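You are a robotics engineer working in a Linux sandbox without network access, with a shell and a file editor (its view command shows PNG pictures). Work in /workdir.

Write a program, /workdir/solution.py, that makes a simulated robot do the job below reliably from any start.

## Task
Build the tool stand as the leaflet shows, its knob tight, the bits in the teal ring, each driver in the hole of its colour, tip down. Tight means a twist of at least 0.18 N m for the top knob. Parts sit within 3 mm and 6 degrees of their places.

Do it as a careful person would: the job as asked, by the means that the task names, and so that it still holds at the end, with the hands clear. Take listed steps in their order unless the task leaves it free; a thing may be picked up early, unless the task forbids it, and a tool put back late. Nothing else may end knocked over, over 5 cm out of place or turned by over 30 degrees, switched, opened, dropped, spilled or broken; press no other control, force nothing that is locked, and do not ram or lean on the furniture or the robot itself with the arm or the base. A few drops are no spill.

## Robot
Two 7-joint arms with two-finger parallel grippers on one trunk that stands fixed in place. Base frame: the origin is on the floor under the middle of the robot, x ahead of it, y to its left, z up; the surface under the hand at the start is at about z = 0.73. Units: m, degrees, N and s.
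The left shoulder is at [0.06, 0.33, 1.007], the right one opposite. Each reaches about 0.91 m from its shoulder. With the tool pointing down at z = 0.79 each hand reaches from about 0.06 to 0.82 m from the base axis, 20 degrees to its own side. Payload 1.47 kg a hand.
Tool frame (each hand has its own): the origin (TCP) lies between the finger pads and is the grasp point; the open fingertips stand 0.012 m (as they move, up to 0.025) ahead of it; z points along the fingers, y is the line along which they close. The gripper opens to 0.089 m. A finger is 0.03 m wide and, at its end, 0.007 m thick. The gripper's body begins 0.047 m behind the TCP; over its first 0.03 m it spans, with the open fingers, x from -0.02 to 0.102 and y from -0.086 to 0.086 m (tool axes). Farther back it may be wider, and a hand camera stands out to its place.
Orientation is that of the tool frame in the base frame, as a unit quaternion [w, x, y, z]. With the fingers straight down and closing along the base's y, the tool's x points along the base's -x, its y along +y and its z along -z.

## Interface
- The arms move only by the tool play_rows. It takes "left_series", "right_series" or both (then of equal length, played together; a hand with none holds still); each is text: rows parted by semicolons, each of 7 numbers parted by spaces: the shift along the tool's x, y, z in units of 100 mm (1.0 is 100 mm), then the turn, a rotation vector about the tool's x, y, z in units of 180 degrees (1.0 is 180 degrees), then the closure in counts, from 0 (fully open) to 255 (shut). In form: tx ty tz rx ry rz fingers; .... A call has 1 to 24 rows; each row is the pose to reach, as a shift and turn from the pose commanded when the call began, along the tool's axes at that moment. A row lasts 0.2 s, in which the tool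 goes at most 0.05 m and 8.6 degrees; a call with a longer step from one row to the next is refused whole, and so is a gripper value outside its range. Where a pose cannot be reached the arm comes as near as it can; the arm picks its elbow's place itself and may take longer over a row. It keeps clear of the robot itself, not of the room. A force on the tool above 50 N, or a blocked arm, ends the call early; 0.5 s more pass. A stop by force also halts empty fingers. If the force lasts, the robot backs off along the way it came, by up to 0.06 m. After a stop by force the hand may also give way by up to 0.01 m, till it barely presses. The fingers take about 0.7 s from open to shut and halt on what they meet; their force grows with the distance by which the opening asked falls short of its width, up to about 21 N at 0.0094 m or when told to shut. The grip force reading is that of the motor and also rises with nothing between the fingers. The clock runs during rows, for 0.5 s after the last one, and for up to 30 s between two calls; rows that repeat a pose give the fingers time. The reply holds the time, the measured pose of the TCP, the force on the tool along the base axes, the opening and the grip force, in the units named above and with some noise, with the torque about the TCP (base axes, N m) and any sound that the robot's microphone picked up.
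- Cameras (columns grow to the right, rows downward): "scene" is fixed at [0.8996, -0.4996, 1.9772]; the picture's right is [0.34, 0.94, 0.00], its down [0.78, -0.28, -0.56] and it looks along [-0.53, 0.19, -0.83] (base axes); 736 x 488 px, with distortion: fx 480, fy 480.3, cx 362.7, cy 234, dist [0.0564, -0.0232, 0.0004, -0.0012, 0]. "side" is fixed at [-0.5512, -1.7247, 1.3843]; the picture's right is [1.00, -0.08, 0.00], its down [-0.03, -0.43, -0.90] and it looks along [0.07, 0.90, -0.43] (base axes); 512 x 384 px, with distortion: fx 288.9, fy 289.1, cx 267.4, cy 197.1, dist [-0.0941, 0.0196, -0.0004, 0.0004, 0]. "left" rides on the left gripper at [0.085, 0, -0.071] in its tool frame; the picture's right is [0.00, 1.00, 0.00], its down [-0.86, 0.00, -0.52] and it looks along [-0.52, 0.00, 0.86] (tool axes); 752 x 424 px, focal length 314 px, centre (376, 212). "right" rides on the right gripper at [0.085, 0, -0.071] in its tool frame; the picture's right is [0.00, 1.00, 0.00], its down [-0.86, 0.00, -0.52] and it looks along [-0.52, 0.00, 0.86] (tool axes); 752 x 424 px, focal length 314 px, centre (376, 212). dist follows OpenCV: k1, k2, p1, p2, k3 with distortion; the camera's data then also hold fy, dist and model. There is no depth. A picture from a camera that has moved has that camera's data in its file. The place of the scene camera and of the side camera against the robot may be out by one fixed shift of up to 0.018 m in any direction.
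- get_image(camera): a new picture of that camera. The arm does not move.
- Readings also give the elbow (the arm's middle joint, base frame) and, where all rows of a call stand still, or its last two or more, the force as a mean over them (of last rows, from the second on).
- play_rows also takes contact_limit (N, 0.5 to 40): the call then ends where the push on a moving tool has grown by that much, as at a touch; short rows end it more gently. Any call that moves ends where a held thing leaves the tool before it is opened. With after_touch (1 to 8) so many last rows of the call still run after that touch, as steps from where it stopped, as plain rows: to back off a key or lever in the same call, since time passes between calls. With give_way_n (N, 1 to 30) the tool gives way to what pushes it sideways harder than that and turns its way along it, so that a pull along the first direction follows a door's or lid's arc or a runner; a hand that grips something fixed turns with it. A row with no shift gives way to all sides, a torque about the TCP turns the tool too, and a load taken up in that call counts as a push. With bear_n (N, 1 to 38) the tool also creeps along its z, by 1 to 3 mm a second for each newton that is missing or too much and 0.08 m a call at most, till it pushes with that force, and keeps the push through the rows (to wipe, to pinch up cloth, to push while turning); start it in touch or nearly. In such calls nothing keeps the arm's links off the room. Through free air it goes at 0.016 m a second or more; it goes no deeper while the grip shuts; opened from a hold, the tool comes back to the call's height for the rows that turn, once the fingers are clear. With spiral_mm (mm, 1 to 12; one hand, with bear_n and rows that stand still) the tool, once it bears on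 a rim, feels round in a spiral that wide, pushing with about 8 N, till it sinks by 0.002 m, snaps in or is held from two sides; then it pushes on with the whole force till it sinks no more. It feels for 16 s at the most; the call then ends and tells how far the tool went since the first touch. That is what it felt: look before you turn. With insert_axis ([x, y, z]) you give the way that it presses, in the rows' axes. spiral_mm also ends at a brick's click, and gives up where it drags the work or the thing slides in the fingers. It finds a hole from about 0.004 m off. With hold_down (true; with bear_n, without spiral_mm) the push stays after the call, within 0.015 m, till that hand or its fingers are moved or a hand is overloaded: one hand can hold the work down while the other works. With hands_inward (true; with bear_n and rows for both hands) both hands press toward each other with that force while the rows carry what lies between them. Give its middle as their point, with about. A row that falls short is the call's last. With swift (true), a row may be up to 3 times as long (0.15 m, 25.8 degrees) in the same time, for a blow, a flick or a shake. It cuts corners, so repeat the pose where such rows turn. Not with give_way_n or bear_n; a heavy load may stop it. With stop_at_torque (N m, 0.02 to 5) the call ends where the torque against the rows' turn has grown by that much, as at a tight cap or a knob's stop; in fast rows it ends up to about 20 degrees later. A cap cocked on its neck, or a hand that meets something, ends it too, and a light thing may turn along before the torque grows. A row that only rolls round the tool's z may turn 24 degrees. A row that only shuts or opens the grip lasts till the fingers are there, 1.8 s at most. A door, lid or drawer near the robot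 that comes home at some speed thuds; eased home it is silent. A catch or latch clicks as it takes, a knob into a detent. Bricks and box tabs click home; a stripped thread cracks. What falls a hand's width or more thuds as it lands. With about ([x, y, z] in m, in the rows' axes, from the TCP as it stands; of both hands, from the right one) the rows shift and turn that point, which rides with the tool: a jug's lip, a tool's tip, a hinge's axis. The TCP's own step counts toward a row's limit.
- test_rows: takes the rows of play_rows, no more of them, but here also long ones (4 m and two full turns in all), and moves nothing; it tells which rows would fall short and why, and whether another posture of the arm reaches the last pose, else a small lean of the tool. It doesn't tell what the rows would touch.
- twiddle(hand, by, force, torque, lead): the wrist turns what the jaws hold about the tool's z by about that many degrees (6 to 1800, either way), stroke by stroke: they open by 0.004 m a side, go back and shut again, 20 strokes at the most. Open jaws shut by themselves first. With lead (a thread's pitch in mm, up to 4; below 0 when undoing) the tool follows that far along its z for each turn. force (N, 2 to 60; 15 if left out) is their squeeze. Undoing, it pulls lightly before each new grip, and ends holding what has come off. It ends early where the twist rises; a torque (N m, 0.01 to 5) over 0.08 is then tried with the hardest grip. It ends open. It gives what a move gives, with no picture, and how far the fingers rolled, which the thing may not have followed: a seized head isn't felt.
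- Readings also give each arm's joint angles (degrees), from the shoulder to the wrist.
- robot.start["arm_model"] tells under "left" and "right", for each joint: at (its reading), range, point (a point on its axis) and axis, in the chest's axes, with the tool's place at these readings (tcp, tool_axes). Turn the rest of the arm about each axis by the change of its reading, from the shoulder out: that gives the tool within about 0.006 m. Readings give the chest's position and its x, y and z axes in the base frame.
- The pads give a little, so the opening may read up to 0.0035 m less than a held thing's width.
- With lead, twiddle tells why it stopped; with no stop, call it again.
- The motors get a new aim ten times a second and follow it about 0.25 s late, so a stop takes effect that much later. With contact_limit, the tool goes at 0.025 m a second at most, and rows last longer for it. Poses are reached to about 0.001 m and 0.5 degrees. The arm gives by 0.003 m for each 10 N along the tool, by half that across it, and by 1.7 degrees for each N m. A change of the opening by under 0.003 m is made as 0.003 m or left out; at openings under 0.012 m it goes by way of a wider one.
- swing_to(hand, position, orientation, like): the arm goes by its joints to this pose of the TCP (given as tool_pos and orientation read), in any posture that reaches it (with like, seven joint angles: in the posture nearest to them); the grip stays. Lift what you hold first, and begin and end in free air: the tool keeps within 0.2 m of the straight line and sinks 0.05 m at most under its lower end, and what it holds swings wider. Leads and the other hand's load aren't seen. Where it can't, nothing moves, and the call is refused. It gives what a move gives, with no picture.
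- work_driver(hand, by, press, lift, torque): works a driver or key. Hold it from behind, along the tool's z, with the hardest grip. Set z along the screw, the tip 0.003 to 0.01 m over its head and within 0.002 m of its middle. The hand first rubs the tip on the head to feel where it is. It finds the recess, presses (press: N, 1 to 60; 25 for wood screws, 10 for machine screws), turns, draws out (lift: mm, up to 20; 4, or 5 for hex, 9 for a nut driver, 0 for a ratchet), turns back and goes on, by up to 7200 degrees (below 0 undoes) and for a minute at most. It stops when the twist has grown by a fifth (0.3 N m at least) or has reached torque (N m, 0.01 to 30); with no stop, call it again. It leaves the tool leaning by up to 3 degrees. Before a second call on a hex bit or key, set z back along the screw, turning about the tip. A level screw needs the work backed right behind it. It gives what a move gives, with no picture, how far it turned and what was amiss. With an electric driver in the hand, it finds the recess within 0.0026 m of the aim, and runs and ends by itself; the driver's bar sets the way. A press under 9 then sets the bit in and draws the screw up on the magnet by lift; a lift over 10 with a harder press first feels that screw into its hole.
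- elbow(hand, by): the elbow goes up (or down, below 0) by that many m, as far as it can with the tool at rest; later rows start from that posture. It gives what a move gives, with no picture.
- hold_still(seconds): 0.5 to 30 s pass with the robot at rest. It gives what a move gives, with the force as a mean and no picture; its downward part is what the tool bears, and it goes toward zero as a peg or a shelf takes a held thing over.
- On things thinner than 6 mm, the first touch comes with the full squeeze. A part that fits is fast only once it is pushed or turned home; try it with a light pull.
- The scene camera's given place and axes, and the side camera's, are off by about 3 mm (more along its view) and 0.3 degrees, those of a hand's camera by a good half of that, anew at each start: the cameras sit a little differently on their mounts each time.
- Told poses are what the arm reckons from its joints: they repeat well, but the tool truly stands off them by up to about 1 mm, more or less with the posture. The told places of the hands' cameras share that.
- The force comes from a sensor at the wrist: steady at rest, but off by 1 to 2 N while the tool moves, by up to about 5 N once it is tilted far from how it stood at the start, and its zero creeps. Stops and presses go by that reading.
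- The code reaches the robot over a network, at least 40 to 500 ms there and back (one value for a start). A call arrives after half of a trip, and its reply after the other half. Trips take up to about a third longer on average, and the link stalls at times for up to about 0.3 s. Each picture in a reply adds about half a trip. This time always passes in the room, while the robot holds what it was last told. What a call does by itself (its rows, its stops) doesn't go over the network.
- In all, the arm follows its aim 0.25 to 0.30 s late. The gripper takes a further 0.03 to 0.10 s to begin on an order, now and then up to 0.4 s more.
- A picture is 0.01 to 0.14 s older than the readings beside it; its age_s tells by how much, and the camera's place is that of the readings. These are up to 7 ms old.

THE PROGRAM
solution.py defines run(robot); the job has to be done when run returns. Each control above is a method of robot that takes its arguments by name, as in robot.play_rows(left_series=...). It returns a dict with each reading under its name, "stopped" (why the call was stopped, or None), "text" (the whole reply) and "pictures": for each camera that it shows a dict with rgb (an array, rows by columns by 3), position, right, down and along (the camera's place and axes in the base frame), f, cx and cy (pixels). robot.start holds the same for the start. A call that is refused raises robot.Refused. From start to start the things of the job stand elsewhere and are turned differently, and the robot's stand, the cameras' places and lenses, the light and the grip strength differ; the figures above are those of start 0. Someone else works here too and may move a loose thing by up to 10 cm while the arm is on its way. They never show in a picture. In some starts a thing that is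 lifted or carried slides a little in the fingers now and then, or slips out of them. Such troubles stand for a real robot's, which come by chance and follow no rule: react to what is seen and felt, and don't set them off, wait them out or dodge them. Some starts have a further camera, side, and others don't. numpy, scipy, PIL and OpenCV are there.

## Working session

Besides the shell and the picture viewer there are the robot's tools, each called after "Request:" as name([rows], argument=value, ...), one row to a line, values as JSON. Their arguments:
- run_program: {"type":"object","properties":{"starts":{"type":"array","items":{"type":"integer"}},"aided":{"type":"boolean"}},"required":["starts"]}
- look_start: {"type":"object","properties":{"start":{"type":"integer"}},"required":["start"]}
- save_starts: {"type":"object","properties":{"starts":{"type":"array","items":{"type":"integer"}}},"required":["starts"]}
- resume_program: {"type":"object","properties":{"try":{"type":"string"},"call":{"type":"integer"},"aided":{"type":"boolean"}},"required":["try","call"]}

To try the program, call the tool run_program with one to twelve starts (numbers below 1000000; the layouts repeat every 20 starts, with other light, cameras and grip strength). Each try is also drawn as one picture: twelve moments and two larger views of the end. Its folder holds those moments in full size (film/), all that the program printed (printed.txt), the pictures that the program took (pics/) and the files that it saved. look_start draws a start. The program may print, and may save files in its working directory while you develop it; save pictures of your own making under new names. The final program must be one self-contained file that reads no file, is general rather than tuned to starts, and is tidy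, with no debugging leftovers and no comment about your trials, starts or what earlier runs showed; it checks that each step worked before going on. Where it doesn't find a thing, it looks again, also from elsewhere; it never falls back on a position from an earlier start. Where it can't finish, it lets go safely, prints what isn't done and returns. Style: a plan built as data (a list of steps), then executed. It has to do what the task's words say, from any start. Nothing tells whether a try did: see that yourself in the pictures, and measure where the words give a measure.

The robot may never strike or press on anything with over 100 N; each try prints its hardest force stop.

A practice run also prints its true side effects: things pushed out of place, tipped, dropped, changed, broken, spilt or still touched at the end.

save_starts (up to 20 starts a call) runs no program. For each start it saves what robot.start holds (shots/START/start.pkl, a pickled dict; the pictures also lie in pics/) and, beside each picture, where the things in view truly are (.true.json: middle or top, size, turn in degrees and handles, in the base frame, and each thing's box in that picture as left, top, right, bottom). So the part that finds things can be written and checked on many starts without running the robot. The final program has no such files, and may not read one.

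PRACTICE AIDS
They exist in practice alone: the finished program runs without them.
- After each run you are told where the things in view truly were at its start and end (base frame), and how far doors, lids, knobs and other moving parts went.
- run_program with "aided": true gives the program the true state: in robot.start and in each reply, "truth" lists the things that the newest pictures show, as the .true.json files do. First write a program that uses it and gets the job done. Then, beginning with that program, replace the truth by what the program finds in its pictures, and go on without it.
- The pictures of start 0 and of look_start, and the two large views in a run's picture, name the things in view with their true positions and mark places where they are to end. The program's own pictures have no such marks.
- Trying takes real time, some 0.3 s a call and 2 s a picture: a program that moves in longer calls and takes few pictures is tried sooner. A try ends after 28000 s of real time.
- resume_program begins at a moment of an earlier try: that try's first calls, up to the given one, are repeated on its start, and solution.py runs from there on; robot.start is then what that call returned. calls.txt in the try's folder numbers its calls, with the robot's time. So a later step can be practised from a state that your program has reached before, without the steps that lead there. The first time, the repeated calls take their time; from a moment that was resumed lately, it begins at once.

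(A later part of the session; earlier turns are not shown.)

```bash
cd /workdir && cat src/d_rods.py
```

```text
# ---------------------------------------------------------------- finding a fallen bit or driver

class Changes:
    """Where a picture differs from an earlier one from the same place, but for the things known to have moved."""

    def __init__(self, picture, earlier, bodies, moved, part):
        self.picture, self.depth = picture, picture.depth_of(bodies)
        behind = np.minimum(self.depth + 2 * MM, picture.depth_of([]))
        covered = np.pad(np.uint8(picture.depth_of(moved + picture.blockers) < behind)[2:-2, 2:-2], 2, constant_values=1)
        self.telling = cv2.dilate(covered, np.ones((5, 5))) == 0
        odd = self.difference(earlier, 2 * part.kind.radius * MM * picture.focal / 0.2)
        self.strength = np.clip(odd / (2 * np.percentile(odd, 80) + 0.03) - 0.3, 0, 1) * self.telling
        if part.colour is not None:
            self.strength *= np.sqrt(colour_match(picture.relative(picture.rgb), PALETTE[part.colour]))

    def difference(self, earlier, width):
        """The change in tone at each pixel, without slight shifts and without changes of light over wide areas."""
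        picture = self.picture
        places = earlier.project(picture.eye + picture.rays * self.depth[..., None])
        greys = [np.uint8(rgb.mean(-1)) for rgb in (picture.rgb, picture.sample(earlier.rgb, places))]
        flow = cv2.DISOpticalFlow_create(cv2.DISOPTICAL_FLOW_PRESET_MEDIUM).calc(*greys, None)
        changes = []
        for slip in (0, np.clip(flow, -4, 4)):
            now, before = np.log(picture.rgb + 20), np.log(picture.sample(earlier.rgb, places + slip) + 20)
            ratio = np.uint8(np.clip(128.5 + 128 * (now - before), 0, 255))
            now -= cv2.medianBlur(ratio, 2 * int(2.5 * width) + 1) / 128 - 1
            near = np.ones((3, 3))
            changes.append(np.abs(now - np.clip(now, cv2.erode(before, near), cv2.dilate(before, near))).max(-1))
        return np.minimum(*changes)

    def read(self, points):
        """How much has changed at these points, and whether the picture can tell."""
        cells, ahead = self.picture.cells(points), (points - self.picture.eye) @ self.picture.camera[:3, 2]
        tells = (ahead < self.depth[cells] + 2 * MM) & self.telling[cells]
        return self.strength[cells] * tells, tells

    def merit(self, kind, middles, axes):
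        """High where all along a rod's stout part has changed, but not on both sides of it or beyond its ends."""
        middles, half = middles[:, None], np.ptp(kind.stout) / 2 * MM * axes[:, None]
        across = np.cross(axes[:, None], unit(middles - self.picture.eye))
        line, aside = middles + np.linspace(-0.95, 0.95, 8)[:, None] * half, kind.radius * MM * unit(across)
        (one, tells), (other, _) = (self.read(line + side * aside) for side in (-0.45, 0.45))
        flanks = np.minimum(*(self.read(line[:, 1::2] + side * aside)[0] for side in (-2.5, 2.5)))
        beyond = self.read(middles + np.c_[[-1.35, 1.35]] * half)[0]
        size = np.linalg.norm(across[:, 0], axis=-1) + 0.15
        return size * (((one + other) / 2 - 0.35 * tells).mean(1) - 0.7 * flanks.mean(1) - 0.1 * beyond.mean(1))

    def suspects(self, height):
        """Points along the rays through the changes, from the surface behind them up to this height."""
        found = np.flatnonzero(self.strength > 0.5)
        found = found[::1 + len(found) // 8000]
        depths = self.depth.ravel()[found, None] - np.arange(2 * MM, height, 3 * MM)
        return (self.picture.eye + self.picture.rays.reshape(-1, 1, 3)[found] * depths[..., None]).reshape(-1, 3)


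def search_rod(kind, views, ground, allowed):
    """The merit, middle and axis of the likeliest rod that rests on the ground and shows in these views."""
    def merit(middles, axes):
        along = (np.linspace(0, kind.height, 7) - np.mean(kind.stout)) * MM
        points = middles[:, None] + np.r_[along, -along][:, None] * axes[:, None]
        afloat = np.maximum((points[..., 2] - ground(points)).min(1) - (kind.radius + 2) * MM, 0)
        return sum(view.merit(kind, middles, axes) for view in views) - afloat / 0.01 - 9 * ~allowed(middles)

    points = np.concatenate([view.suspects(0.7 * kind.height * MM + 0.01) for view in views])
    points = points[allowed(points)]
    agreement = sum(strength - 0.35 * tells for strength, tells in (view.read(points) for view in views))
    points = points[np.argsort(-agreement)[:20000]]
    points = points[np.sort(np.unique(np.round(points / (1.2 * kind.radius * MM)), axis=0, return_index=True)[1])][:600]
    axes = np.r_[directions_within(80, 70), np.c_[polar(1, np.arange(0, 180, 6)), np.zeros(30)]]
    middles, axes = np.repeat(points, len(axes), 0), np.tile(axes, (len(points), 1))
    merits, found = merit(middles, axes), [(0.0, None, None)]
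    length, chance = np.ptp(kind.stout) * MM, np.random.default_rng(0)
    while len(found) < 12 and np.any(merits > 0):
        middle, axis = middles[merits.argmax()], axes[merits.argmax()]
        merits[(np.linalg.norm(middles - middle, axis=1) < length / 2) & (np.abs(axes @ axis) > 0.7)] = 0
        for scale in (1, 0.6, 0.35, 0.2):
            noise = scale * np.r_[np.zeros((1, 7)), chance.normal(size=(300, 7))]
            tried = (middle + 0.6 * kind.radius * MM * noise[:, :3] + 0.15 * length * noise[:, 3:4] * axis,
                     unit(axis + 0.12 * noise[:, 4:]))
            rated = merit(*tried)
            middle, axis = (values[rated.argmax()] for values in tried)
        found.append((rated.max(), middle, axis))
    return max(found, key=lambda entry: entry[0])


def pose_along(point, axis, height):
    """The pose of a rod with this axis that has this height (mm) at the point; its y axis lies level."""
    pose = shift(*point) @ turn(Z, np.degrees(np.arctan2(axis[1], axis[0])))
    return pose @ turn(Y, np.degrees(np.arccos(np.clip(axis[2], -1, 1)))) @ shift(z=-height * MM)


def directions_within(degrees, count):
    """Evenly spread directions within this angle of the vertical."""
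    rises = np.linspace(1, np.cos(np.radians(degrees)), count)
    return np.c_[polar(np.sqrt(1 - rises[:, None] ** 2), 137.5 * np.arange(count)), rises]


class BitSpotter:
    """Gives the log odds that a picture shows a bit. Steel is faint, so many cues are summed along its axis.

    For each stretch of the axis (mm from the foot) WEIGHTS tells what these cues count: being in view; differing from
    the background; edges 1.1 mm to either side, and to both; the same at 2.2 mm; edges at 3.6 mm; a step along the axis;
    and a step that runs on to both sides.
    """
    PITCH = np.array([0.7, 0.36])
    WEIGHTS = {(-4.5, -1.5): (-2.3, -0.8, -1.9, -1.3, -1.3, -0.7, -0.1, 1.8, 0.4),
               (-1.0, 1.0): (-2.3, 1.2, -0.3, -0.7, 0.8, 2.4, -1.1, 3.1, -1.0),
               (1.4, 8.5): (-1.6, 0.2, 0.9, 1.6, 1.7, 3.1, -0.9, -3.7, -2.0),
               (9.0, 16.5): (-0.5, 1.0, 0.8, 0.8, 1.8, 2.6, -1.2, -4.5, -1.7),
               (17.0, 19.0): (-1.7, 0.5, 0.1, -0.4, 1.1, 1.0, -1.1, 1.8, -0.5),
               (19.5, 26.5): (-2.5, 2.1, 3.5, 4.1, -0.2, -1.3, -2.8, -1.8, -0.7),
               (27.0, 29.0): (-1.6, 1.5, 0.6, 0.8, -1.1, -0.7, -2.0, 2.5, -1.2),
               (29.5, 32.5): (-0.5, -1.6, -1.7, 1.2, -1.1, 1.0, -0.6, 0.6, 0.1)}

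    def __init__(self, picture, others):
        """The other rods, the fingers, and all holes and screws are left out of account."""
        plain = [body for body in others if not body.kind.is_rod]
        depth = picture.depth_of(plain)
        known = np.uint8(picture.depth_of(others + picture.blockers) < depth)
        for body in plain:
            for *place, z, radius in body.shape.marks:
                rim = carry(body.pose, np.c_[polar(radius, np.arange(0, 360, 30)) + place, np.full(12, z)])
                if picture.shows(rim[:1] + 0.5 * MM * Z, plain).any():
                    cv2.fillConvexPoly(known, np.int32(picture.project(rim).round()), 1)
        self.picture = picture
        self.layers = np.dstack([np.log(picture.rgb + 20), np.float32(depth * (cv2.dilate(known, np.ones((3, 3))) == 0))])
        heights = BIT.height / 2 + self.PITCH[0] * np.arange(-27, 28)
        stretches = np.array([(low < heights) & (heights < high) for low, high in self.WEIGHTS])
        self.kernels = np.transpose(list(self.WEIGHTS.values())) @ (stretches / stretches.sum(1, keepdims=True))

    def odds(self, axis, middles):
        """The odds of bits with this axis at these middles; the picture may be out by about a millimetre."""
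        picture, centre = self.picture, middles.mean(0)
        across = np.cross(axis, unit(centre - picture.eye))
        size, across = np.linalg.norm(across), unit(across)
        sights, normal = middles - picture.eye, np.cross(axis, across)
        places = picture.eye + sights * ((centre - picture.eye) @ normal / (sights @ normal))[:, None] - centre
        places = places @ np.c_[axis, across] / (self.PITCH * MM)
        reach = np.minimum(np.abs(places).max(0) + (31, 19), 90).astype(int)
        lengths, widths = (np.arange(-count, count + 1) * step * MM for count, step in zip(reach, self.PITCH))
        points = centre + lengths[:, None, None] * axis + widths[:, None] * across
        pixels = picture.project(points)
        patch = picture.sample(self.layers, pixels)
        clear = picture.inside(pixels) & ((points - picture.eye) @ picture.camera[:3, 2] < patch[..., 3] + 3 * MM)
        odds = np.sqrt(size) * sum(cv2.filter2D(np.float32(cue * clear), -1, kernel, borderType=cv2.BORDER_CONSTANT)
                                   for cue, kernel in zip(self.cues(patch[..., :3]), self.kernels))
        for sigma in (0.8, 0.6) / self.PITCH:
            odds = np.max([np.roll(odds, step, 0) - 0.5 * (step / sigma) ** 2 for step in range(-4, 5)], 0).T
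        return np.maximum(picture.sample(np.float32(odds), (places + reach)[None, :, ::-1])[0, :, 0], -5)

    def cues(self, tones):
        """The cues at each place of a patch whose columns run along the axis."""
        def sides(layer, distance):
            return np.array([np.roll(layer, side * round(distance / self.PITCH[1]), 1) for side in (-1, 1)])

        def soft(value, half):
            return value / (value + half)

        smooth, (along, across) = cv2.blur(tones, (1, 3)), np.gradient(tones, axis=(0, 1))
        flanks, core = sides(cv2.blur(smooth, (2, 1)), 3.6), np.array([smooth, *sides(smooth, 0.7)])
        differs = np.linalg.norm(core - np.clip(core, flanks.min(0), flanks.max(0)), axis=-1).max(0)
        edges, steps = soft(np.linalg.norm(cv2.blur(across, (1, 5)), axis=-1), 0.015), np.linalg.norm(along, axis=-1)
        thin, stout, wide = (sides(edges, distance) for distance in (1.1, 2.2, 3.6))
        return [1, soft(differs, 0.06), thin.mean(0), thin.min(0), stout.mean(0), stout.min(0), wide.mean(0),
                soft(cv2.blur(steps, (7, 1)), 0.02), soft(sides(steps, 3.6).min(0), 0.02)]


def bits_in_holes(holes, lean):
    """The ways for a bit to stand in these holes, as prior odds, axis and middles."""
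    pivots = np.array([carry(hole, 4 * MM * Z) for hole in holes])
    return [(2 + 30 * (axis[2] - 1), axis, pivots + (BIT.height / 2 - 4) * MM * axis)
            for axis in directions_within(lean, 1 + lean ** 2 // 6) if holes]


def bits_at_rest(near, relief):
    """The ways for a bit to stand, lie or lean near this point, as prior odds, axis and middles."""
    level = np.c_[polar(1, np.arange(0, 360, 5)), np.zeros(72)]
    slanting = [axis for axis in directions_within(180, 700) if 0.12 < abs(axis[2]) < 0.99]
    along, ways = np.linspace(-0.5, 0.5, 8)[:, None] * BIT.height * MM, []
    for prior, axes, reach, spacing in ((0, [Z], 20, 0.5), (0, level, 14, 0.6), (-4, slanting, 12, 0.8)):
        places = grid(near, *[(-reach * MM, reach * MM)] * 2, spacing * MM)
        for axis in axes:
            belly = places[:, None] + along * axis - 2.1 * MM * np.hypot(*axis[:2]) * Z
            rise = (relief.under(belly, -2 * MM) - belly[..., 2]).max(1, keepdims=True)
            borne = belly[..., 2] + rise - relief.under(belly, 4 * MM) < 1.5 * MM
            stays = (borne[:, :4].any(1) & borne[:, 4:].any(1)) | (axis[2] == 1)
            ways.append((prior, axis, (places + rise * Z)[stays & (np.abs(TABLE + rise[:, 0] - near[2]) < 0.022)]))
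    return ways


def odds_of_change(kind, middles, axis, changes):
    """What it adds to the log odds of rods with these middles that the bench has, or has not, changed there."""
    stouts = middles + (np.mean(kind.stout) - kind.height / 2) * MM * axis
    merits = sum(view.merit(kind, stouts, np.tile(axis, (len(stouts), 1))) for view in changes)
    return np.maximum(7 * (merits - 1), -4) if changes else np.zeros(len(stouts))


def likeliest_bit(spotters, ways, changes=(), suspect=None):
    """The best of these ways for a bit to be, with its log odds. A clear change at the suspect outweighs poor cues."""
    fits = [Fit(None, -np.inf)]
    for prior, axis, middles in ways:
        if len(middles) and spotters:
            odds = sum(spotter.odds(axis, middles) for spotter in spotters)
            if changes:
                likely = (odds > odds.max() - 2) | (np.linalg.norm(middles - suspect, axis=1) < 5 * MM)
                middles, odds = middles[likely], odds[likely]
                odds = np.maximum(odds, odds / 5) + odds_of_change(BIT, middles, axis, changes)
            fits.append(Fit(pose_along(middles[odds.argmax()], axis, BIT.height / 2), prior + odds.max()))
    return max(fits, key=lambda found: found.support)


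def likeliest_driver(guesses, pictures, others, changes=(), slides=(0, -8, 8, -16, 16)):
    """The best fit of a driver from these poses, each also slid along its axis; its support is given as log odds."""
    fits = []
    for guess, slide in itertools.product(guesses, slides):
        body = Body(DRIVER.shape, guess @ shift(z=slide * MM))
        found = fit_about(body.pose @ shift(z=np.mean(DRIVER.stout) * MM), [body], pictures, (2, 2, 4, 3, 3, 0.01), others)
        pose = found.pose @ body.pose
        change = odds_of_change(DRIVER, DRIVER.middle(pose)[None], pose[:3, 2], changes)[0]
        fits.append(Fit(pose, 40 * (found.support - 0.52) + change))
    return max(fits, key=lambda found: found.support)
```

```bash
cd /workdir && sed -n 1,320p src/f_bench.py
```

```text
# ---------------------------------------------------------------- room to move

class Relief:
    """All that stands on the ground and begins below some height. What stays above it can come and go straight up."""
    CELL, CORNER, SIZE = 2 * MM, np.array([0.0, -0.8]), (500, 800)

    def __init__(self, bodies, ground=TABLE, below=np.inf):
        self.ground, self.solids, self.widened = np.full(self.SIZE, ground, np.float32), [], {}
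        for body in bodies:
            for (normals, offsets), corners in zip(body.shape.solids, body.shape.corners):
                normals = normals @ body.pose[:3, :3].T
                scale = np.where(normals[:, 2] > 0.95, 10, 1)
                self.solids.append((carry(body.pose, corners), normals.T * scale, (offsets + normals @ body.pose[:3, 3]) * scale))
        self.solids = sorted((solid for solid in self.solids if solid[0][:, 2].min() < below), key=lambda solid: solid[0][:, 2].max())
        self.bounds = np.reshape([(corners.min(0), corners.max(0)) for corners, _, _ in self.solids], (-1, 2, 3))
        heights = np.zeros(self.SIZE, np.float32)
        for corners, _, _ in self.solids:
            cv2.fillConvexPoly(heights, cv2.convexHull(np.int32(np.c_[self.cells(corners)[::-1]])), float(corners[:, 2].max()))
        self.heights = np.maximum(heights, self.ground)

    def cells(self, points):
        index = np.clip(np.round((points[..., :2] - self.CORNER) / self.CELL).astype(int), 0, np.array(self.SIZE) - 1)
        return index[..., 0], index[..., 1]

    def under(self, points, margin=0.0):
        """The height of the tallest thing within a margin of each point; with a margin below 0, of the lowest."""
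        count = round(margin / self.CELL)
        if count not in self.widened:
            disc = cv2.getStructuringElement(cv2.MORPH_ELLIPSE, (2 * abs(count) + 1,) * 2)
            self.widened[count] = (cv2.erode if count < 0 else cv2.dilate)(self.heights, disc)
        return self.widened[count][self.cells(points)]

    def with_stray(self, kind):
        """Makes room for a bit or driver that may stand or lean anywhere."""
        length = kind.height * MM
        spread = cv2.dilate(self.heights, np.ones((1 + int(length / 2 / self.CELL),) * 2))
        self.heights, self.widened = np.maximum(self.heights, np.minimum(spread + 0.8 * length, TABLE + 0.2)), {}
        return self

    def room(self, points):
        """How far the bare table reaches round each point."""
        bare = np.uint8(self.heights < TABLE + MM)
        return cv2.distanceTransform(bare, cv2.DIST_L2, 5)[self.cells(points)] * self.CELL

    def shortfall(self, points, margin=0.0):
        """How far these points must rise to clear all that stands within a margin of them."""
        return float(np.max(self.under(points, margin) - points[:, 2]))

    def clearance(self, points, limit=0.024):
        """How near these points come to anything, up to a limit; height over a level face counts tenfold."""
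        points = points[self.under(points, limit) + limit / 10 > points[:, 2]]
        if len(points):
            limit = min(limit, 10 * np.min(points[:, 2] - self.ground[self.cells(points)]))
            lows, highs = self.bounds[:, 0] - limit, self.bounds[:, 1] + limit
            for k in np.flatnonzero(np.all((lows < points.max(0)) & (highs > points.min(0)), 1)):
                if limit > 0:
                    near, (_, normals, offsets) = points[np.all((points > lows[k]) & (points < highs[k]), 1)], self.solids[k]
                    limit = (near @ normals - offsets).max(1).min(initial=limit)
        return limit

    def crowding(self, points):
        """0 with room all round, more where it is tight, infinite where the points would touch."""
        clearance = self.clearance(points)
        return 0.024 / max(clearance, MM) - 1 if clearance > 0 else np.inf

    def way_out(self, points, directions, least=0.0):
        """The shortest shift in one of these directions after which the points can go straight up, or None."""
        for distance in np.arange(4 * MM, 0.12, 4 * MM):
            directions = [way for way in directions if self.clearance(points + distance * way, MM) > 0]
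            for way in directions:
                if distance >= least and self.shortfall(points + distance * way) < 0:
                    return distance * way
        return None


def ground_round(post, leaflet):
    """The heights of the table, of the things beside the mat, and of the leaflet, which leans back from its foot."""
    x, y = (Relief.CORNER[k] + Relief.CELL * np.arange(Relief.SIZE[k]) for k in (0, 1))
    beside = np.select([np.abs(y - post[1]) > 0.52, np.abs(y - post[1]) > 0.40], [0.105, 0.035])
    foot = leaflet[0, 3] + leaflet[0, 1] / leaflet[1, 1] * np.clip(y - leaflet[1, 3], -0.21, 0.21) - 3 * MM
    return TABLE + np.maximum(beside, np.clip(np.tan(np.radians(LEAFLET_SLOPE)) * (x[:, None] - foot), 0, 0.3))


def within_a_row(a, b):
    step = step_between(a, b)
    return np.linalg.norm(step[:3]) < 0.036 and np.degrees(np.linalg.norm(step[3:])) < 8.1


def route(arm, start, end, wound, relief, points):
    """Poses from start to end: straight up, over whatever is or may come in the way, straight down."""
    def clear_height(pose):
        placed = carry(pose, points)
        return pose[2, 3] + max(0, relief.shortfall(placed, 12 * MM) + 0.012, TABLE + 0.04 - placed[:, 2].min())

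    way = [start] + between(start, end, arm.sweep(start, end, wound), stride=0.01, twist=4)
    needed = np.array([clear_height(pose) for pose in way])
    needed = np.maximum(needed, np.maximum(np.r_[needed[1:], 0], np.r_[0, needed[:-1]]))
    heights = np.minimum(np.maximum.accumulate(needed), np.maximum.accumulate(needed[::-1])[::-1])
    for order in (slice(None), slice(None, None, -1)):
        slope = 0.02 * np.arange(len(way))
        heights[order] = np.maximum.accumulate(heights[order] + slope) - slope
    way = [raised(pose, height - pose[2, 3]) for pose, height in zip(way, heights)]
    poses = [start]
    for pose, following in zip(way, way[1:] + [None]):
        if len(poses) == 1 or following is None or not within_a_row(poses[-1], following):
            poses += between(poses[-1], pose)
    return poses[1:] + between(poses[-1], end)


# ---------------------------------------------------------------- the bench and what is on it

LOOSE_PARTS = {"well disc": WELL_DISC, "colour disc": COLOUR_DISC, "teal ring": BIT_RING,
               "spacer tube": SPACER, "knob": KNOB}
MAT = (-0.205, 0.11), (-0.30, 0.30)
RESTING = (3, 3, 0.5, 0.05, 0.05, 2)
FIXED = (2, 2, 0.5, 0.05, 0.05, 0.3)
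ANYHOW = (4, 4, 4, 8, 8, 8)


@dataclass(eq=False)
class Part(Body):
    """Its state is one of fixed, loose, stuck, racked, held, lost and placed; a lost part keeps the pose that it had last.

    slot is a rod's place in the rack; misses holds the places where the part seemed to be and was not, and tried the
    grips that failed on it.
    """
    name: str = ""
    kind: Kind = None
    state: str = "lost"
    slot: np.ndarray = None
    colour: str = None
    may_lean: bool = False
    misses: list = field(default_factory=list)
    tried: list = field(default_factory=list)

    @property
    def middle(self):
        return self.kind.middle(self.pose)

    @property
    def points(self):
        return carry(self.pose, self.shape.points)

    def unmissed(self, places, also=()):
        """Whether the part may be at these places: it was not missed there twice, and they are none of these others."""
        reach, misses = (0.3 * self.kind.height if self.kind.is_rod else 15) * MM, [*self.misses, *also, *also]
        return sum((np.linalg.norm(places - miss, axis=-1) < reach for miss in misses), np.zeros(places.shape[:-1])) < 2

    def is_at(self, pose, slack=3):
        """Whether the part is within this many mm of a pose, and leans no more than it can in its seat."""
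        lean = 22 if self.kind is BIT else 5
        return np.linalg.norm(self.middle - self.kind.middle(pose)) < slack * MM and lean_of(self.pose) < lean


def new_part(name, kind, state="lost", slot=None):
    return Part(kind.shape, None, name, kind, state, slot)


class Bench:
    """The arms, and where everything is as far as they have seen."""

    def __init__(self, robot):
        self.robot = robot
        self.arms = [Arm(robot, side) for side in ("left", "right")]
        self.base, self.rack, self.leaflet = new_part("base", BASE), new_part("rack", RACK), new_part("leaflet", LEAFLET)
        parts = [self.base, self.rack] + [new_part(name, kind) for name, kind in LOOSE_PARTS.items()]
        for word, kind, places in (("bit", BIT, RACK_BITS), ("driver", DRIVER, RACK_DRIVERS)):
            parts += [new_part(f"{word} {k + 1}", kind, "racked", shift(*np.array([*place, RACK_FLOOR]) * MM))
                      for k, place in enumerate(places)]
        self.parts = {part.name: part for part in parts}
        self.ground, self.hole_colours, self.stand_place = TABLE, None, None
        self.records, self.care = {}, {}

    @property
    def post(self):
        return None if self.base.pose is None else self.base.pose[:3, 3]

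    def in_state(self, *states):
        return [part for part in self.parts.values() if part.state in states and part.pose is not None]

    def bodies(self, *left_out):
        return [part for part in self.in_state("fixed", "loose", "stuck", "racked", "placed") if part not in left_out]

    def loads(self):
        return [Body(arm.load.shape, arm.pose @ arm.hold) for arm in self.arms if arm.load is not None]

    def fill_rack(self):
        for part in self.parts.values():
            if part.state == "racked":
                part.pose = self.rack.pose @ part.slot

    def relief(self, *left_out):
        return Relief(self.bodies(*left_out), self.ground)

    def airspace(self):
        """The relief with room for the rods whose places are not known."""
        relief = self.relief()
        for kind in {part.kind for part in self.in_state("lost") if part.kind.is_rod}:
            relief.with_stray(kind)
        return relief

    # ------------------------------------------------------------ moving about

    def other(self, arm):
        return self.arms[arm is self.arms[0]]

    def make_way(self, arm):
        if not self.resting(self.other(arm)):
            self.rest(self.other(arm))
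        if arm.askew > 50 and arm.load is None:
            self.rest(arm)

    def travel(self, arm, end, opening=None):
        """Goes to a pose with the other arm out of the way."""
        self.make_way(arm)
        self.fly(arm, end, opening)

    def way_to(self, arm, end, opening=None):
        return route(arm, arm.pose, end, arm.wound, self.airspace(), arm.outline(opening or arm.opening))

    def fly(self, arm, end, opening=None):
        """The fingers open or close only once the hand is clear of what it was near. After a bump, all goes gently."""
        poses = self.way_to(arm, end, opening)
        if opening is not None:
            if self.airspace().shortfall(carry(arm.pose, hand_points(opening)), 6 * MM) > 0:
                arm.follow(poses[:np.argmax([pose[2, 3] for pose in poses]) + 1])
                poses = self.way_to(arm, end, opening)
            arm.set_opening(opening)
        stop = arm.follow(poses, **self.care)
        if stop:
            if "force" in stop or "blocked" in stop:
                self.care = {"contact_limit": 10}
            raise Mishap(f"the {arm.side} arm stopped on its way: {stop}")

    def back_out(self, arm):
        """Takes a hand and its load from under whatever is above them."""
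        start = raised(arm.pose, 3 * MM)
        directions = [Z, *unit(np.c_[polar(1, np.arange(0, 360, 20)), np.full(18, 0.25)])]
        way = self.relief().way_out(carry(start, arm.outline()), directions)
        log("back out", None if way is None else way / MM)
        if way is not None and way[:2].any():
            arm.move(start, shift(*way) @ start, stride=4 * MM, contact_limit=5)

    def resting(self, arm):
        return distance_between(arm.pose, arm.rest_pose) < 0.02

    def rest(self, arm):
        try:
            self.fly(arm, arm.rest_pose)
        except Mishap:
            arm.move(raised(arm.pose, max(0, 1.0 - arm.pose[2, 3])))
        if arm.askew > 15 or not self.resting(arm):
            arm.swing(arm.rest_pose)

    # ------------------------------------------------------------ looking

    def look(self, arm):
        return arm.look().balance(self.post)

    def nearest_arms(self, place):
        empty = [arm for arm in self.arms if arm.load is None]
        return sorted(empty, key=lambda arm: np.linalg.norm(arm.shoulder - place) + 0.15 * self.resting(arm))

    def views_of(self, place, height, arms, swings=(25, 75, 130)):
        """Pictures of a place from this height above it, taken from one side after another."""
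        for arm, swing in itertools.product(arms, swings):
            heading = arm.bearing(shift(*place) @ DOWN) + arm.sense * swing
            pose = tool_at(place + [*polar(-0.3 * height + 0.025, heading), height], heading, 0)
            pose = raised(pose, max(0, self.airspace().shortfall(carry(pose, hand_points(FULL_OPENING)), 12 * MM) + 0.012))
            if arm.strain(pose) < np.inf:
                self.travel(arm, pose, FULL_OPENING)
                yield self.look(arm)

    def overviews(self):
        """Pictures of the whole mat, the most useful first."""
        left, right = self.arms
        for arm, x, y, z, heading, tilt in [
                (left, -0.10, 0.13, 1.00, 5, 15), (right, -0.10, -0.19, 1.00, -5, 15),
                (right, 0.0, -0.33, 0.98, -25, 5), (left, -0.03, 0.06, 0.98, -10, 5),
                (left, -0.02, 0.28, 0.97, 30, 10), (left, -0.17, 0.2, 0.97, 20, 20),
                (right, -0.17, -0.08, 0.97, 0, 20), (right, -0.05, -0.10, 0.99, -40, 0)]:
            pose = tool_at((self.post[0] + x, self.post[1] + y, z), heading, tilt)
            if arm.winding(pose, 0) < 12:
                pose = tool_at(pose[:3, 3], arm.bearing(pose) + 20 * arm.sense, tilt)
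            if arm.strain(pose) < np.inf:
                self.travel(arm, pose, FULL_OPENING)
                yield self.look(arm)

    def choose_views(self, targets, aims, count, relief, others):
        """Arms and poses that show these points, each as near as there is room and where it adds most to the others."""
        hand, options, chosen = hand_points(FULL_OPENING), [], []
        for aim, heading, tilt in itertools.product(aims, range(0, 360, 20), (5, -15, -32)):
            for distance in (0.13, 0.16, 0.19, 0.22, 0.26, 0.3):
                pose = tool_at(aim, heading, tilt) @ shift(*-CAMERA_MOUNT[:3, 3] - distance * carry(turn(Y, -20), Z))
                arms = [arm for arm in self.arms if arm.strain(pose) < 6]
                if arms and relief.shortfall(carry(pose, hand), 12 * MM) < -0.02:
                    view = arms[0].view_at(pose)
                    worth = view.shows(targets, others) / np.linalg.norm(view.eye - targets, axis=1)
                    worth *= 0.5 + np.linalg.norm(unit(view.eye - aim)[:2])
                    options += [(arm, pose, unit(view.eye - targets), worth / (1 + arm.strain(pose) / 10)) for arm in arms]
                    break
        while options and len(chosen) < count:
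            options.sort(key=lambda option: option[3].sum() * (0.9 if self.resting(option[0]) else 1))
            arm, pose, sights, seen = options.pop()
            chosen.append((arm, pose))
            for _, _, other_sights, worth in options:
                worth *= np.where(seen > 0, np.clip(np.linalg.norm(other_sights - sights, axis=1), 0.1, 0.6), 1)
        return chosen

    def visit(self, views):
        """The pictures from those of these views that can be reached, by their place in the list."""
        order = [(self.resting(arm), arm.side, arm.winding(pose), k) for k, (arm, pose) in enumerate(views)]
        pictures = {}
        for *_, k in sorted(order):
            arm, pose = views[k]
            self.make_way(arm)
            if arm.can_follow(self.way_to(arm, pose, FULL_OPENING)):
                self.fly(arm, pose, FULL_OPENING)
```

```bash
cd /workdir && sed -n 321,620p src/f_bench.py
```

```text
                pictures[k] = self.look(arm)
        return pictures

    def close_ups(self, part, pose, count):
        """Pictures from several sides of a part that is thought to have this pose."""
        others, state = self.bodies(part), part.state
        part.pose, part.state = pose, "loose"
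        targets = carry(pose, np.outer(np.linspace(0, part.kind.height, 9) * MM, Z))
        targets[:, 2] = np.maximum(targets[:, 2], TABLE + 2 * MM)
        try:
            return list(self.visit(self.choose_views(targets, [part.middle], count, self.airspace().with_stray(BIT), others)).values())
        finally:
            part.state = state

    # ------------------------------------------------------------ keeping track of things

    def track(self, parts, pictures, doubt, enough=0.5):
        """Moves these parts, as one, to where the pictures show them; tells whether they do."""
        if not pictures:
            return False
        found = fit_about(shift(*parts[0].middle), parts, pictures, doubt, self.bodies(*parts) + self.loads())
        clear = found.support > enough and found.points > 8
        for part in parts * clear:
            part.pose = found.pose @ part.pose
        return clear

    def track_rack(self, picture):
        self.track([self.rack], [picture], FIXED)
        self.fill_rack()

    def track_stand(self, pictures, doubt=RESTING):
        """The stand is loose on the mat; the bits and drivers in it go along without being fitted."""
        before, placed = self.base.pose, self.in_state("placed")
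        seen = self.track([self.base] + [part for part in placed if not part.kind.is_rod], pictures, doubt, 0.45)
        for part in placed:
            if part.kind.is_rod:
                part.pose = self.base.pose @ inverse(before) @ part.pose
        return seen

    def measure_stand(self, arm):
        """Finds the stand from close by, in this arm's own reckoning. The bare post shows only faintly how it is turned."""
        pictures = list(self.views_of(self.post, 0.175, [arm], (15, 70))) or list(self.views_of(self.post, 0.175, [self.other(arm)]))
        if pictures and not self.track_stand(pictures):
            stand = [self.base] + self.in_state("placed")
            group, shifts = Group(stand, self.base.pose), grid((0, 0), (-0.12, 0.12), (-0.12, 0.12), 2 * MM) - TABLE * Z
            pose = shift(*shifts[sum(picture.rate(group, self.base.pose, shifts) for picture in pictures).argmax()]) @ self.base.pose
            pose = max((pose @ turn(Z, degrees) for degrees in range(-40, 41, 2)),
                       key=lambda turned: sum(picture.rate(group, turned, np.zeros((1, 3)))[0] for picture in pictures))
            for part, member in zip(stand, group.members):
                part.pose = pose @ member.pose
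        if not all(self.track_stand(pictures, (*RESTING[:5], 6)) for _ in range(2)):
            raise Mishap("the stand is not clearly seen")

    def read_colours(self, spots, pictures):
        """Names eight colours; each of the spots gives the points of its colour for a picture."""
        samples = [[] for _ in spots]
        for picture in pictures:
            for found, place in zip(samples, spots):
                points = place(picture)
                points = points[picture.shows(points, self.bodies())]
                found += list(picture.colours(points)) if len(points) else []
            if all(len(found) >= 12 for found in samples):
                log("colours", name_colours([np.median(found, 0) for found in samples]))
                return name_colours([np.median(found, 0) for found in samples])
        raise Mishap("not all colours can be seen")


# ---------------------------------------------------------------- finding the parts

def judge(kind, pose, pictures, doubt, others):
    """Fits a thing from this pose; the support of the result also counts its colour."""
    pose = fit(kind.shape, pose, pictures, doubt, others, reaches=(3, 1.5), turning=False).pose
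    if kind.keyed:
        pose = best_turn(kind.shape, pose, pictures, others)
    found = fit(kind.shape, pose, pictures, doubt, others, reaches=(3, 2, 1, 1))
    match = max(tint(kind, carry(found.pose, kind.shape.spots), picture) for picture in pictures)
    return Fit(found.pose, found.support * (0.5 + 0.5 * match) * min(1, found.points / 50), found.points)


def spot(bench, part, picture, places, rests, state):
    """Looks for a thing that stands at one of these places of the table in one of these rests."""
    kind, others, best = part.kind, bench.bodies(part), Fit(None, 0.62 if part.kind is KNOB else 0.68)
    for other in others:
        if other.kind is not RACK and other.slot is None and kind is not LEAFLET:
            places = places[np.linalg.norm(places - other.pose[:3, 3], axis=1) > 0.8 * (other.kind.radius + kind.radius) * MM]
    suspects = [found for rest in rests for found in search(kind, [rest], np.zeros(len(places), int), places, picture)]
    for _, pose in sorted(suspects, key=lambda suspect: -suspect[0])[:3]:
        doubt = (4, 4, 4, 3, 0.1, 2) if kind is LEAFLET else (4, 4, 0.5, 0.1, 0.1, 4)
        best = max(best, judge(kind, pose, [picture], doubt, others), key=lambda found: found.support)
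    log("spot", part.name, round(best.support, 2), None if best.pose is None else (best.pose[:3, 3] / MM, round(yaw_of(best.pose))))
    if best.pose is not None:
        part.pose, part.state = best.pose, state


def find_fixtures(bench):
    """Measures how the cameras sit on the hands, and finds the base and the rack."""
    shots = {arm: [arm.first_shot] for arm in bench.arms}
    places = grid((0, 0), (0.25, 0.75), (-0.45, 0.35), 3 * MM)
    for arm in bench.arms:
        arm.set_opening(FULL_OPENING)
        arm.move(raised(arm.pose, max(0, 1.04 - arm.pose[2, 3])))
        arm.swing(tool_at((0.36, 0.3 * arm.sense, 1.05), 15 * arm.sense))
    for x, y, tilt, spread in ((0.38, 0.2, 12, 0), (0.30, 0.15, 15, 16), (0.46, 0.15, 5, 40)):
        pictures = []
        for arm in bench.arms:
            arm.move(tool_at((x, y * arm.sense, 1.03), 0, tilt))
            shots[arm].append(arm.shoot())
            arm.mount = measure_mount(shots[arm])
            pictures.append(Picture(shots[arm][-1], arm.mount, arm.opening).balance((0.5, 0.0)))
        for fixture, picture in itertools.product((bench.base, bench.rack), pictures[::-1]):
            if fixture.pose is None:
                spot(bench, fixture, picture, places, [turn(Z, yaw) for yaw in range(-spread, spread + 1, 8)], "fixed")
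        if bench.base.pose is not None and bench.rack.pose is not None:
            return bench.fill_rack()
    raise Mishap("the base or the rack was not found")


def find_leaflet(bench):
    """The leaflet stands behind the mat; unless it is seen, the hands keep to the mat."""
    places = grid(bench.post, (0.1, 0.26), (-0.15, 0.15), 3 * MM)
    rests = [turn(Z, yaw) @ turn(Y, -LEAFLET_SLOPE) for yaw in range(-28, 29, 4)]
    bench.ground = ground_round(bench.post, shift(*bench.post + MAT[0][1] * X))
    for arm, x, y in zip(bench.arms[::-1] * 2, (-0.08, -0.08, -0.13, -0.13), (-0.08, 0.0, -0.16, 0.08)):
        bench.travel(arm, tool_at(bench.post + (x, y, 0.25), 0, -15), FULL_OPENING)
        spot(bench, bench.leaflet, bench.look(arm), places, rests, "fixed")
        if bench.leaflet.pose is not None:
            bench.ground = ground_round(bench.post, bench.leaflet.pose)
            return


def find_loose(bench):
    """Looks from one place after another until all the loose parts are found."""
    wanted, places = [bench.parts[name] for name in LOOSE_PARTS], grid(bench.post, (-0.25, 0.2), (-0.40, 0.40), 3 * MM)
    for picture in bench.overviews():
        for part in wanted:
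            if part.pose is None:
                spot(bench, part, picture, places, [np.eye(4)], "loose")
        if all(part.pose is not None for part in wanted):
            return


def rests_of(kind):
    """Families of ways in which a part may lie: on either end, level or propped up, or on its side."""
    propped = [np.eye(4)] + [turn(np.r_[polar(1, toward), 0], lean) for lean in (8, 16, 26) for toward in range(0, 360, 30)]
    families = [[rest @ turn(Y, lean) for rest in propped] for lean in (0, 180)]
    families += [[turn(Z, yaw) @ turn(Y, 90)] for yaw in range(0, 360, 20) if 90 in kind.leans]
    return [[rest @ shift(z=-kind.height / 2 * MM) for rest in family] for family in families]


def suspects_of(bench, part, pictures, places, guesses=()):
    """The fits to these pictures of a part that lies anyhow at one of these places or hangs on the post, the best first.

    A disc with its hub up also passes for one with its hub down, but not the other way round.
    """
    kind, others = part.kind, bench.bodies(part)
    ground, on_post = Relief(others).under, bench.post + np.outer(np.arange(BASE_TOP, STUD_TOP, 2) * MM, Z)
    trials = [(rests, *settle(kind, rests, places, ground)) for rests in rests_of(kind)]
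    trials.append(([np.eye(4)], np.zeros(len(on_post), int), on_post))
    suspects = [found for trial in trials for picture in pictures for found in search(kind, *trial, picture)[:2]]
    poses = [*guesses, *(pose for _, pose in sorted(suspects, key=lambda suspect: -suspect[0])[:10])]
    fits = [judge(kind, pose, pictures, ANYHOW, others) for pose in poses]
    if fits:
        over = shift(z=kind.shape.rods[0][4] if kind.keyed else kind.height * MM) @ turn(Y, 180)
        fits.append(judge(kind, max(fits, key=lambda found: found.support).pose @ over, pictures, ANYHOW, others))
    fits = [found for found in fits if carry(found.pose, kind.shape.points)[:, 2].min() > TABLE - 9 * MM]
    return sorted(fits, key=lambda found: -found.support - 0.04 * kind.keyed * found.pose[2, 2])


def come_to_rest(part, pose, relief):
    """Notes where a part lies, made level and set on the ground where it nearly is."""
    if part.kind is SPACER and lean_of(pose) > 90:
        pose = pose @ shift(z=SPACER.height * MM) @ turn(Y, 180)
    part.pose, part.state = pose, "loose"
    lean = lean_of(pose)
    if min(lean, 180 - lean) < 4:
        level = turn(unit(np.cross(pose[:3, 2], Z)), wrapped(lean, 180))
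        part.pose = shift(*part.middle) @ level @ shift(*-part.middle) @ pose
    below = relief.under(part.points) - part.points[:, 2]
    sunk = below[below < 4 * MM].max(initial=-np.inf)
    part.pose = raised(part.pose, sunk if sunk > -3 * MM else 0)


def part_sightings(bench, part):
    """Looks round the place where a loose part was last, then all over the bench, and checks each suspect from close by."""
    near, seen = [] if part.pose is None else [np.r_[part.middle[:2], TABLE]], []
    pictures = (picture for place in near for picture in bench.views_of(place, 0.22, bench.nearest_arms(place)[:1]))
    for picture in itertools.chain(pictures, bench.overviews()):
        for suspect in suspects_of(bench, part, [picture], grid(bench.post, (-0.25, 0.22), (-0.42, 0.42), 3 * MM))[:2]:
            middle = part.kind.middle(suspect.pose)
            log("suspect", round(suspect.support, 2), middle / MM, suspect.pose[:3, 2])
            if suspect.support > 0.45 and part.unmissed(middle, seen):
                seen.append(middle)
                close_ups, places = bench.close_ups(part, suspect.pose, 3), grid(middle, (-0.04, 0.04), (-0.04, 0.04), 2 * MM)
                yield from suspects_of(bench, part, close_ups, places, [suspect.pose])[:1] if close_ups else []


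@dataclass
class Record:
    """Pictures of the bench, with the views that they were taken from and the poses that the things had."""
    views: list
    pictures: dict
    poses: dict


def record_bench(bench, kind):
    """Takes the pictures against which a rod of this kind will show if it falls."""
    middle = (bench.post + bench.rack.pose[:3, 3]) / 2
    targets = np.r_[grid(middle, (-0.1, 0.13), (-0.2, 0.2), 0.016), grid(middle, (-0.22, 0.2), (-0.3, 0.4), 0.035)]
    rim = np.c_[polar(0.052, np.arange(0, 360, 12)), np.zeros(30)]
    targets = np.concatenate([targets + 4 * MM * Z] + [bench.post + rim * scale + height * Z for scale, height in
                                                       ((1, 0.03), (1, 0.085), (0.6, 0.085), (0.6, 0.11))])
    aims = [bench.post + 0.05 * Z, middle, bench.rack.pose[:3, 3] + 0.03 * X]
    views = bench.choose_views(targets, aims, 8, bench.relief().with_stray(kind), bench.bodies())
    bench.records[kind] = Record(views, bench.visit(views), {part: part.pose for part in bench.bodies()})


def changes_for(bench, part):
    record = bench.records[part.kind]
    pictures = bench.visit(record.views)
    moved = [Body(thing.shape, pose) for thing, before in record.poses.items()
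             if thing.state == "lost" or distance_between(before, thing.pose) > 5 * MM
             for pose in [before] + [thing.pose] * (thing.state != "lost")]
    log("CHANGES", part.name, {k: picture.number for k, picture in pictures.items()}, {k: picture.number for k, picture in record.pictures.items()})
    return [Changes(picture, record.pictures[k], bench.bodies(), moved, part) for k, picture in pictures.items() if k in record.pictures]


def empty_holes(bench, kind):
    """The poses of a bit or driver in those holes of the rack and the stand that have none."""
    host, places, height = ("teal ring", BIT_HOLES, BIT_SEAT) if kind is BIT else ("colour disc", DRIVER_HOLES, DRIVER_SEAT)
    holes = [bench.parts[host].pose @ shift(*np.array([*place, height]) * MM) for place in places]
    holes += [bench.rack.pose @ part.slot for part in bench.parts.values() if part.kind is kind]
    return [hole for hole in holes if all(distance_between(hole, part.pose) > 5 * MM for part in bench.bodies())]


def look_closer(bench, part, suspect, changes=()):
    """Looks from close by for a rod near this pose; returns the likeliest, with its log odds."""
    kind, others, stout = part.kind, bench.bodies(), np.mean(part.kind.stout) * MM * Z
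    middle, pictures = carry(suspect, stout), bench.close_ups(part, suspect, 4 if kind is BIT else 3)
    log("CLOSER", part.name, [picture.number for picture in pictures], middle.round(4).tolist(), suspect[:3, 2].round(3).tolist())
    holes = [hole for hole in empty_holes(bench, kind) if np.linalg.norm(carry(hole, stout) - middle) < 0.025]
    if not pictures:
        return Fit(None, -np.inf)
    if kind is DRIVER:
        return likeliest_driver([*holes, suspect, suspect @ shift(*2 * stout) @ turn(Y, 180)], pictures, others, changes)
    ways = bits_in_holes(holes, 20) + bits_at_rest(middle, Relief(others, below=middle[2] + 8 * MM))
    ways = [(prior, axis, middles[part.unmissed(middles)]) for prior, axis, middles in ways]
    return likeliest_bit([BitSpotter(picture, others) for picture in pictures], ways, changes, middle)


def rod_sightings(bench, part):
    """Looks for a bit or driver where it may have stayed, then by what has changed on the bench, and in its slot."""
    def allowed(points):
        return part.unmissed(points, seen) & np.all(np.abs(points[..., :2] - bench.post[:2] + (0.08, 0)) < (0.28, 0.5), -1)

    relief, holes, seen = Relief(bench.bodies()), empty_holes(bench, part.kind), []
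    below = [hole for hole in holes if np.linalg.norm((hole - part.pose)[:2, 3]) < 12 * MM]
    for suspect in below[:1] or [part.pose] * int(relief.shortfall(part.points) > -8 * MM):
        yield look_closer(bench, part, suspect)
    changes, slots = changes_for(bench, part), [] if below else [bench.rack.pose @ part.slot]
    for _ in range(4):
        merit, middle, axis = search_rod(part.kind, changes, lambda points: relief.under(points, 2 * MM), allowed)
        log("suspect", round(merit, 2), None if middle is None else (middle / MM).round(), axis)
        if slots and (merit < 1.5 or seen):
            yield look_closer(bench, part, slots.pop())
        if merit > 0.3:
            seen.append(middle)
            yield look_closer(bench, part, pose_along(middle, axis, np.mean(part.kind.stout)), changes)


def best_sighting(part, sightings, poor, sure):
    """The pose at the first sure sighting of a part, or else at the best that is not too poor to try."""
    best = Fit(None, poor)
    for found in sightings:
        log("found", round(found.support, 2), None if found.pose is None else (part.kind.middle(found.pose) / MM, found.pose[:3, 2]))
        if found.support > best.support and part.unmissed(part.kind.middle(found.pose)):
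            best = found
        if best.support > sure:
            break
    if best.pose is None:
        part.misses.clear()
        raise Mishap(f"the {part.name} is nowhere to be seen")
    return best.pose


def find_again(bench, part):
    """Finds a part that is lost or stuck. A rod that stands in the rack counts as racked, in whichever slot."""
    part.state = "lost"
    if not part.kind.is_rod:
        return come_to_rest(part, best_sighting(part, part_sightings(bench, part), 0.5, 0.6), bench.relief(part))
    part.pose = best_sighting(part, rod_sightings(bench, part), -2, 5)
    part.state, part.may_lean = "loose", part.kind is BIT
    if part.kind is DRIVER and lean_of(part.pose) > 45:
        come_to_rest(part, part.pose, Relief(bench.bodies(part), below=part.points[:, 2].max()))
    for other in bench.parts.values():
        if other.kind is part.kind and part.is_at(bench.rack.pose @ other.slot, 4.5):
            part.slot, other.slot, part.state = other.slot, part.slot, "racked"
            return bench.fill_rack()
```

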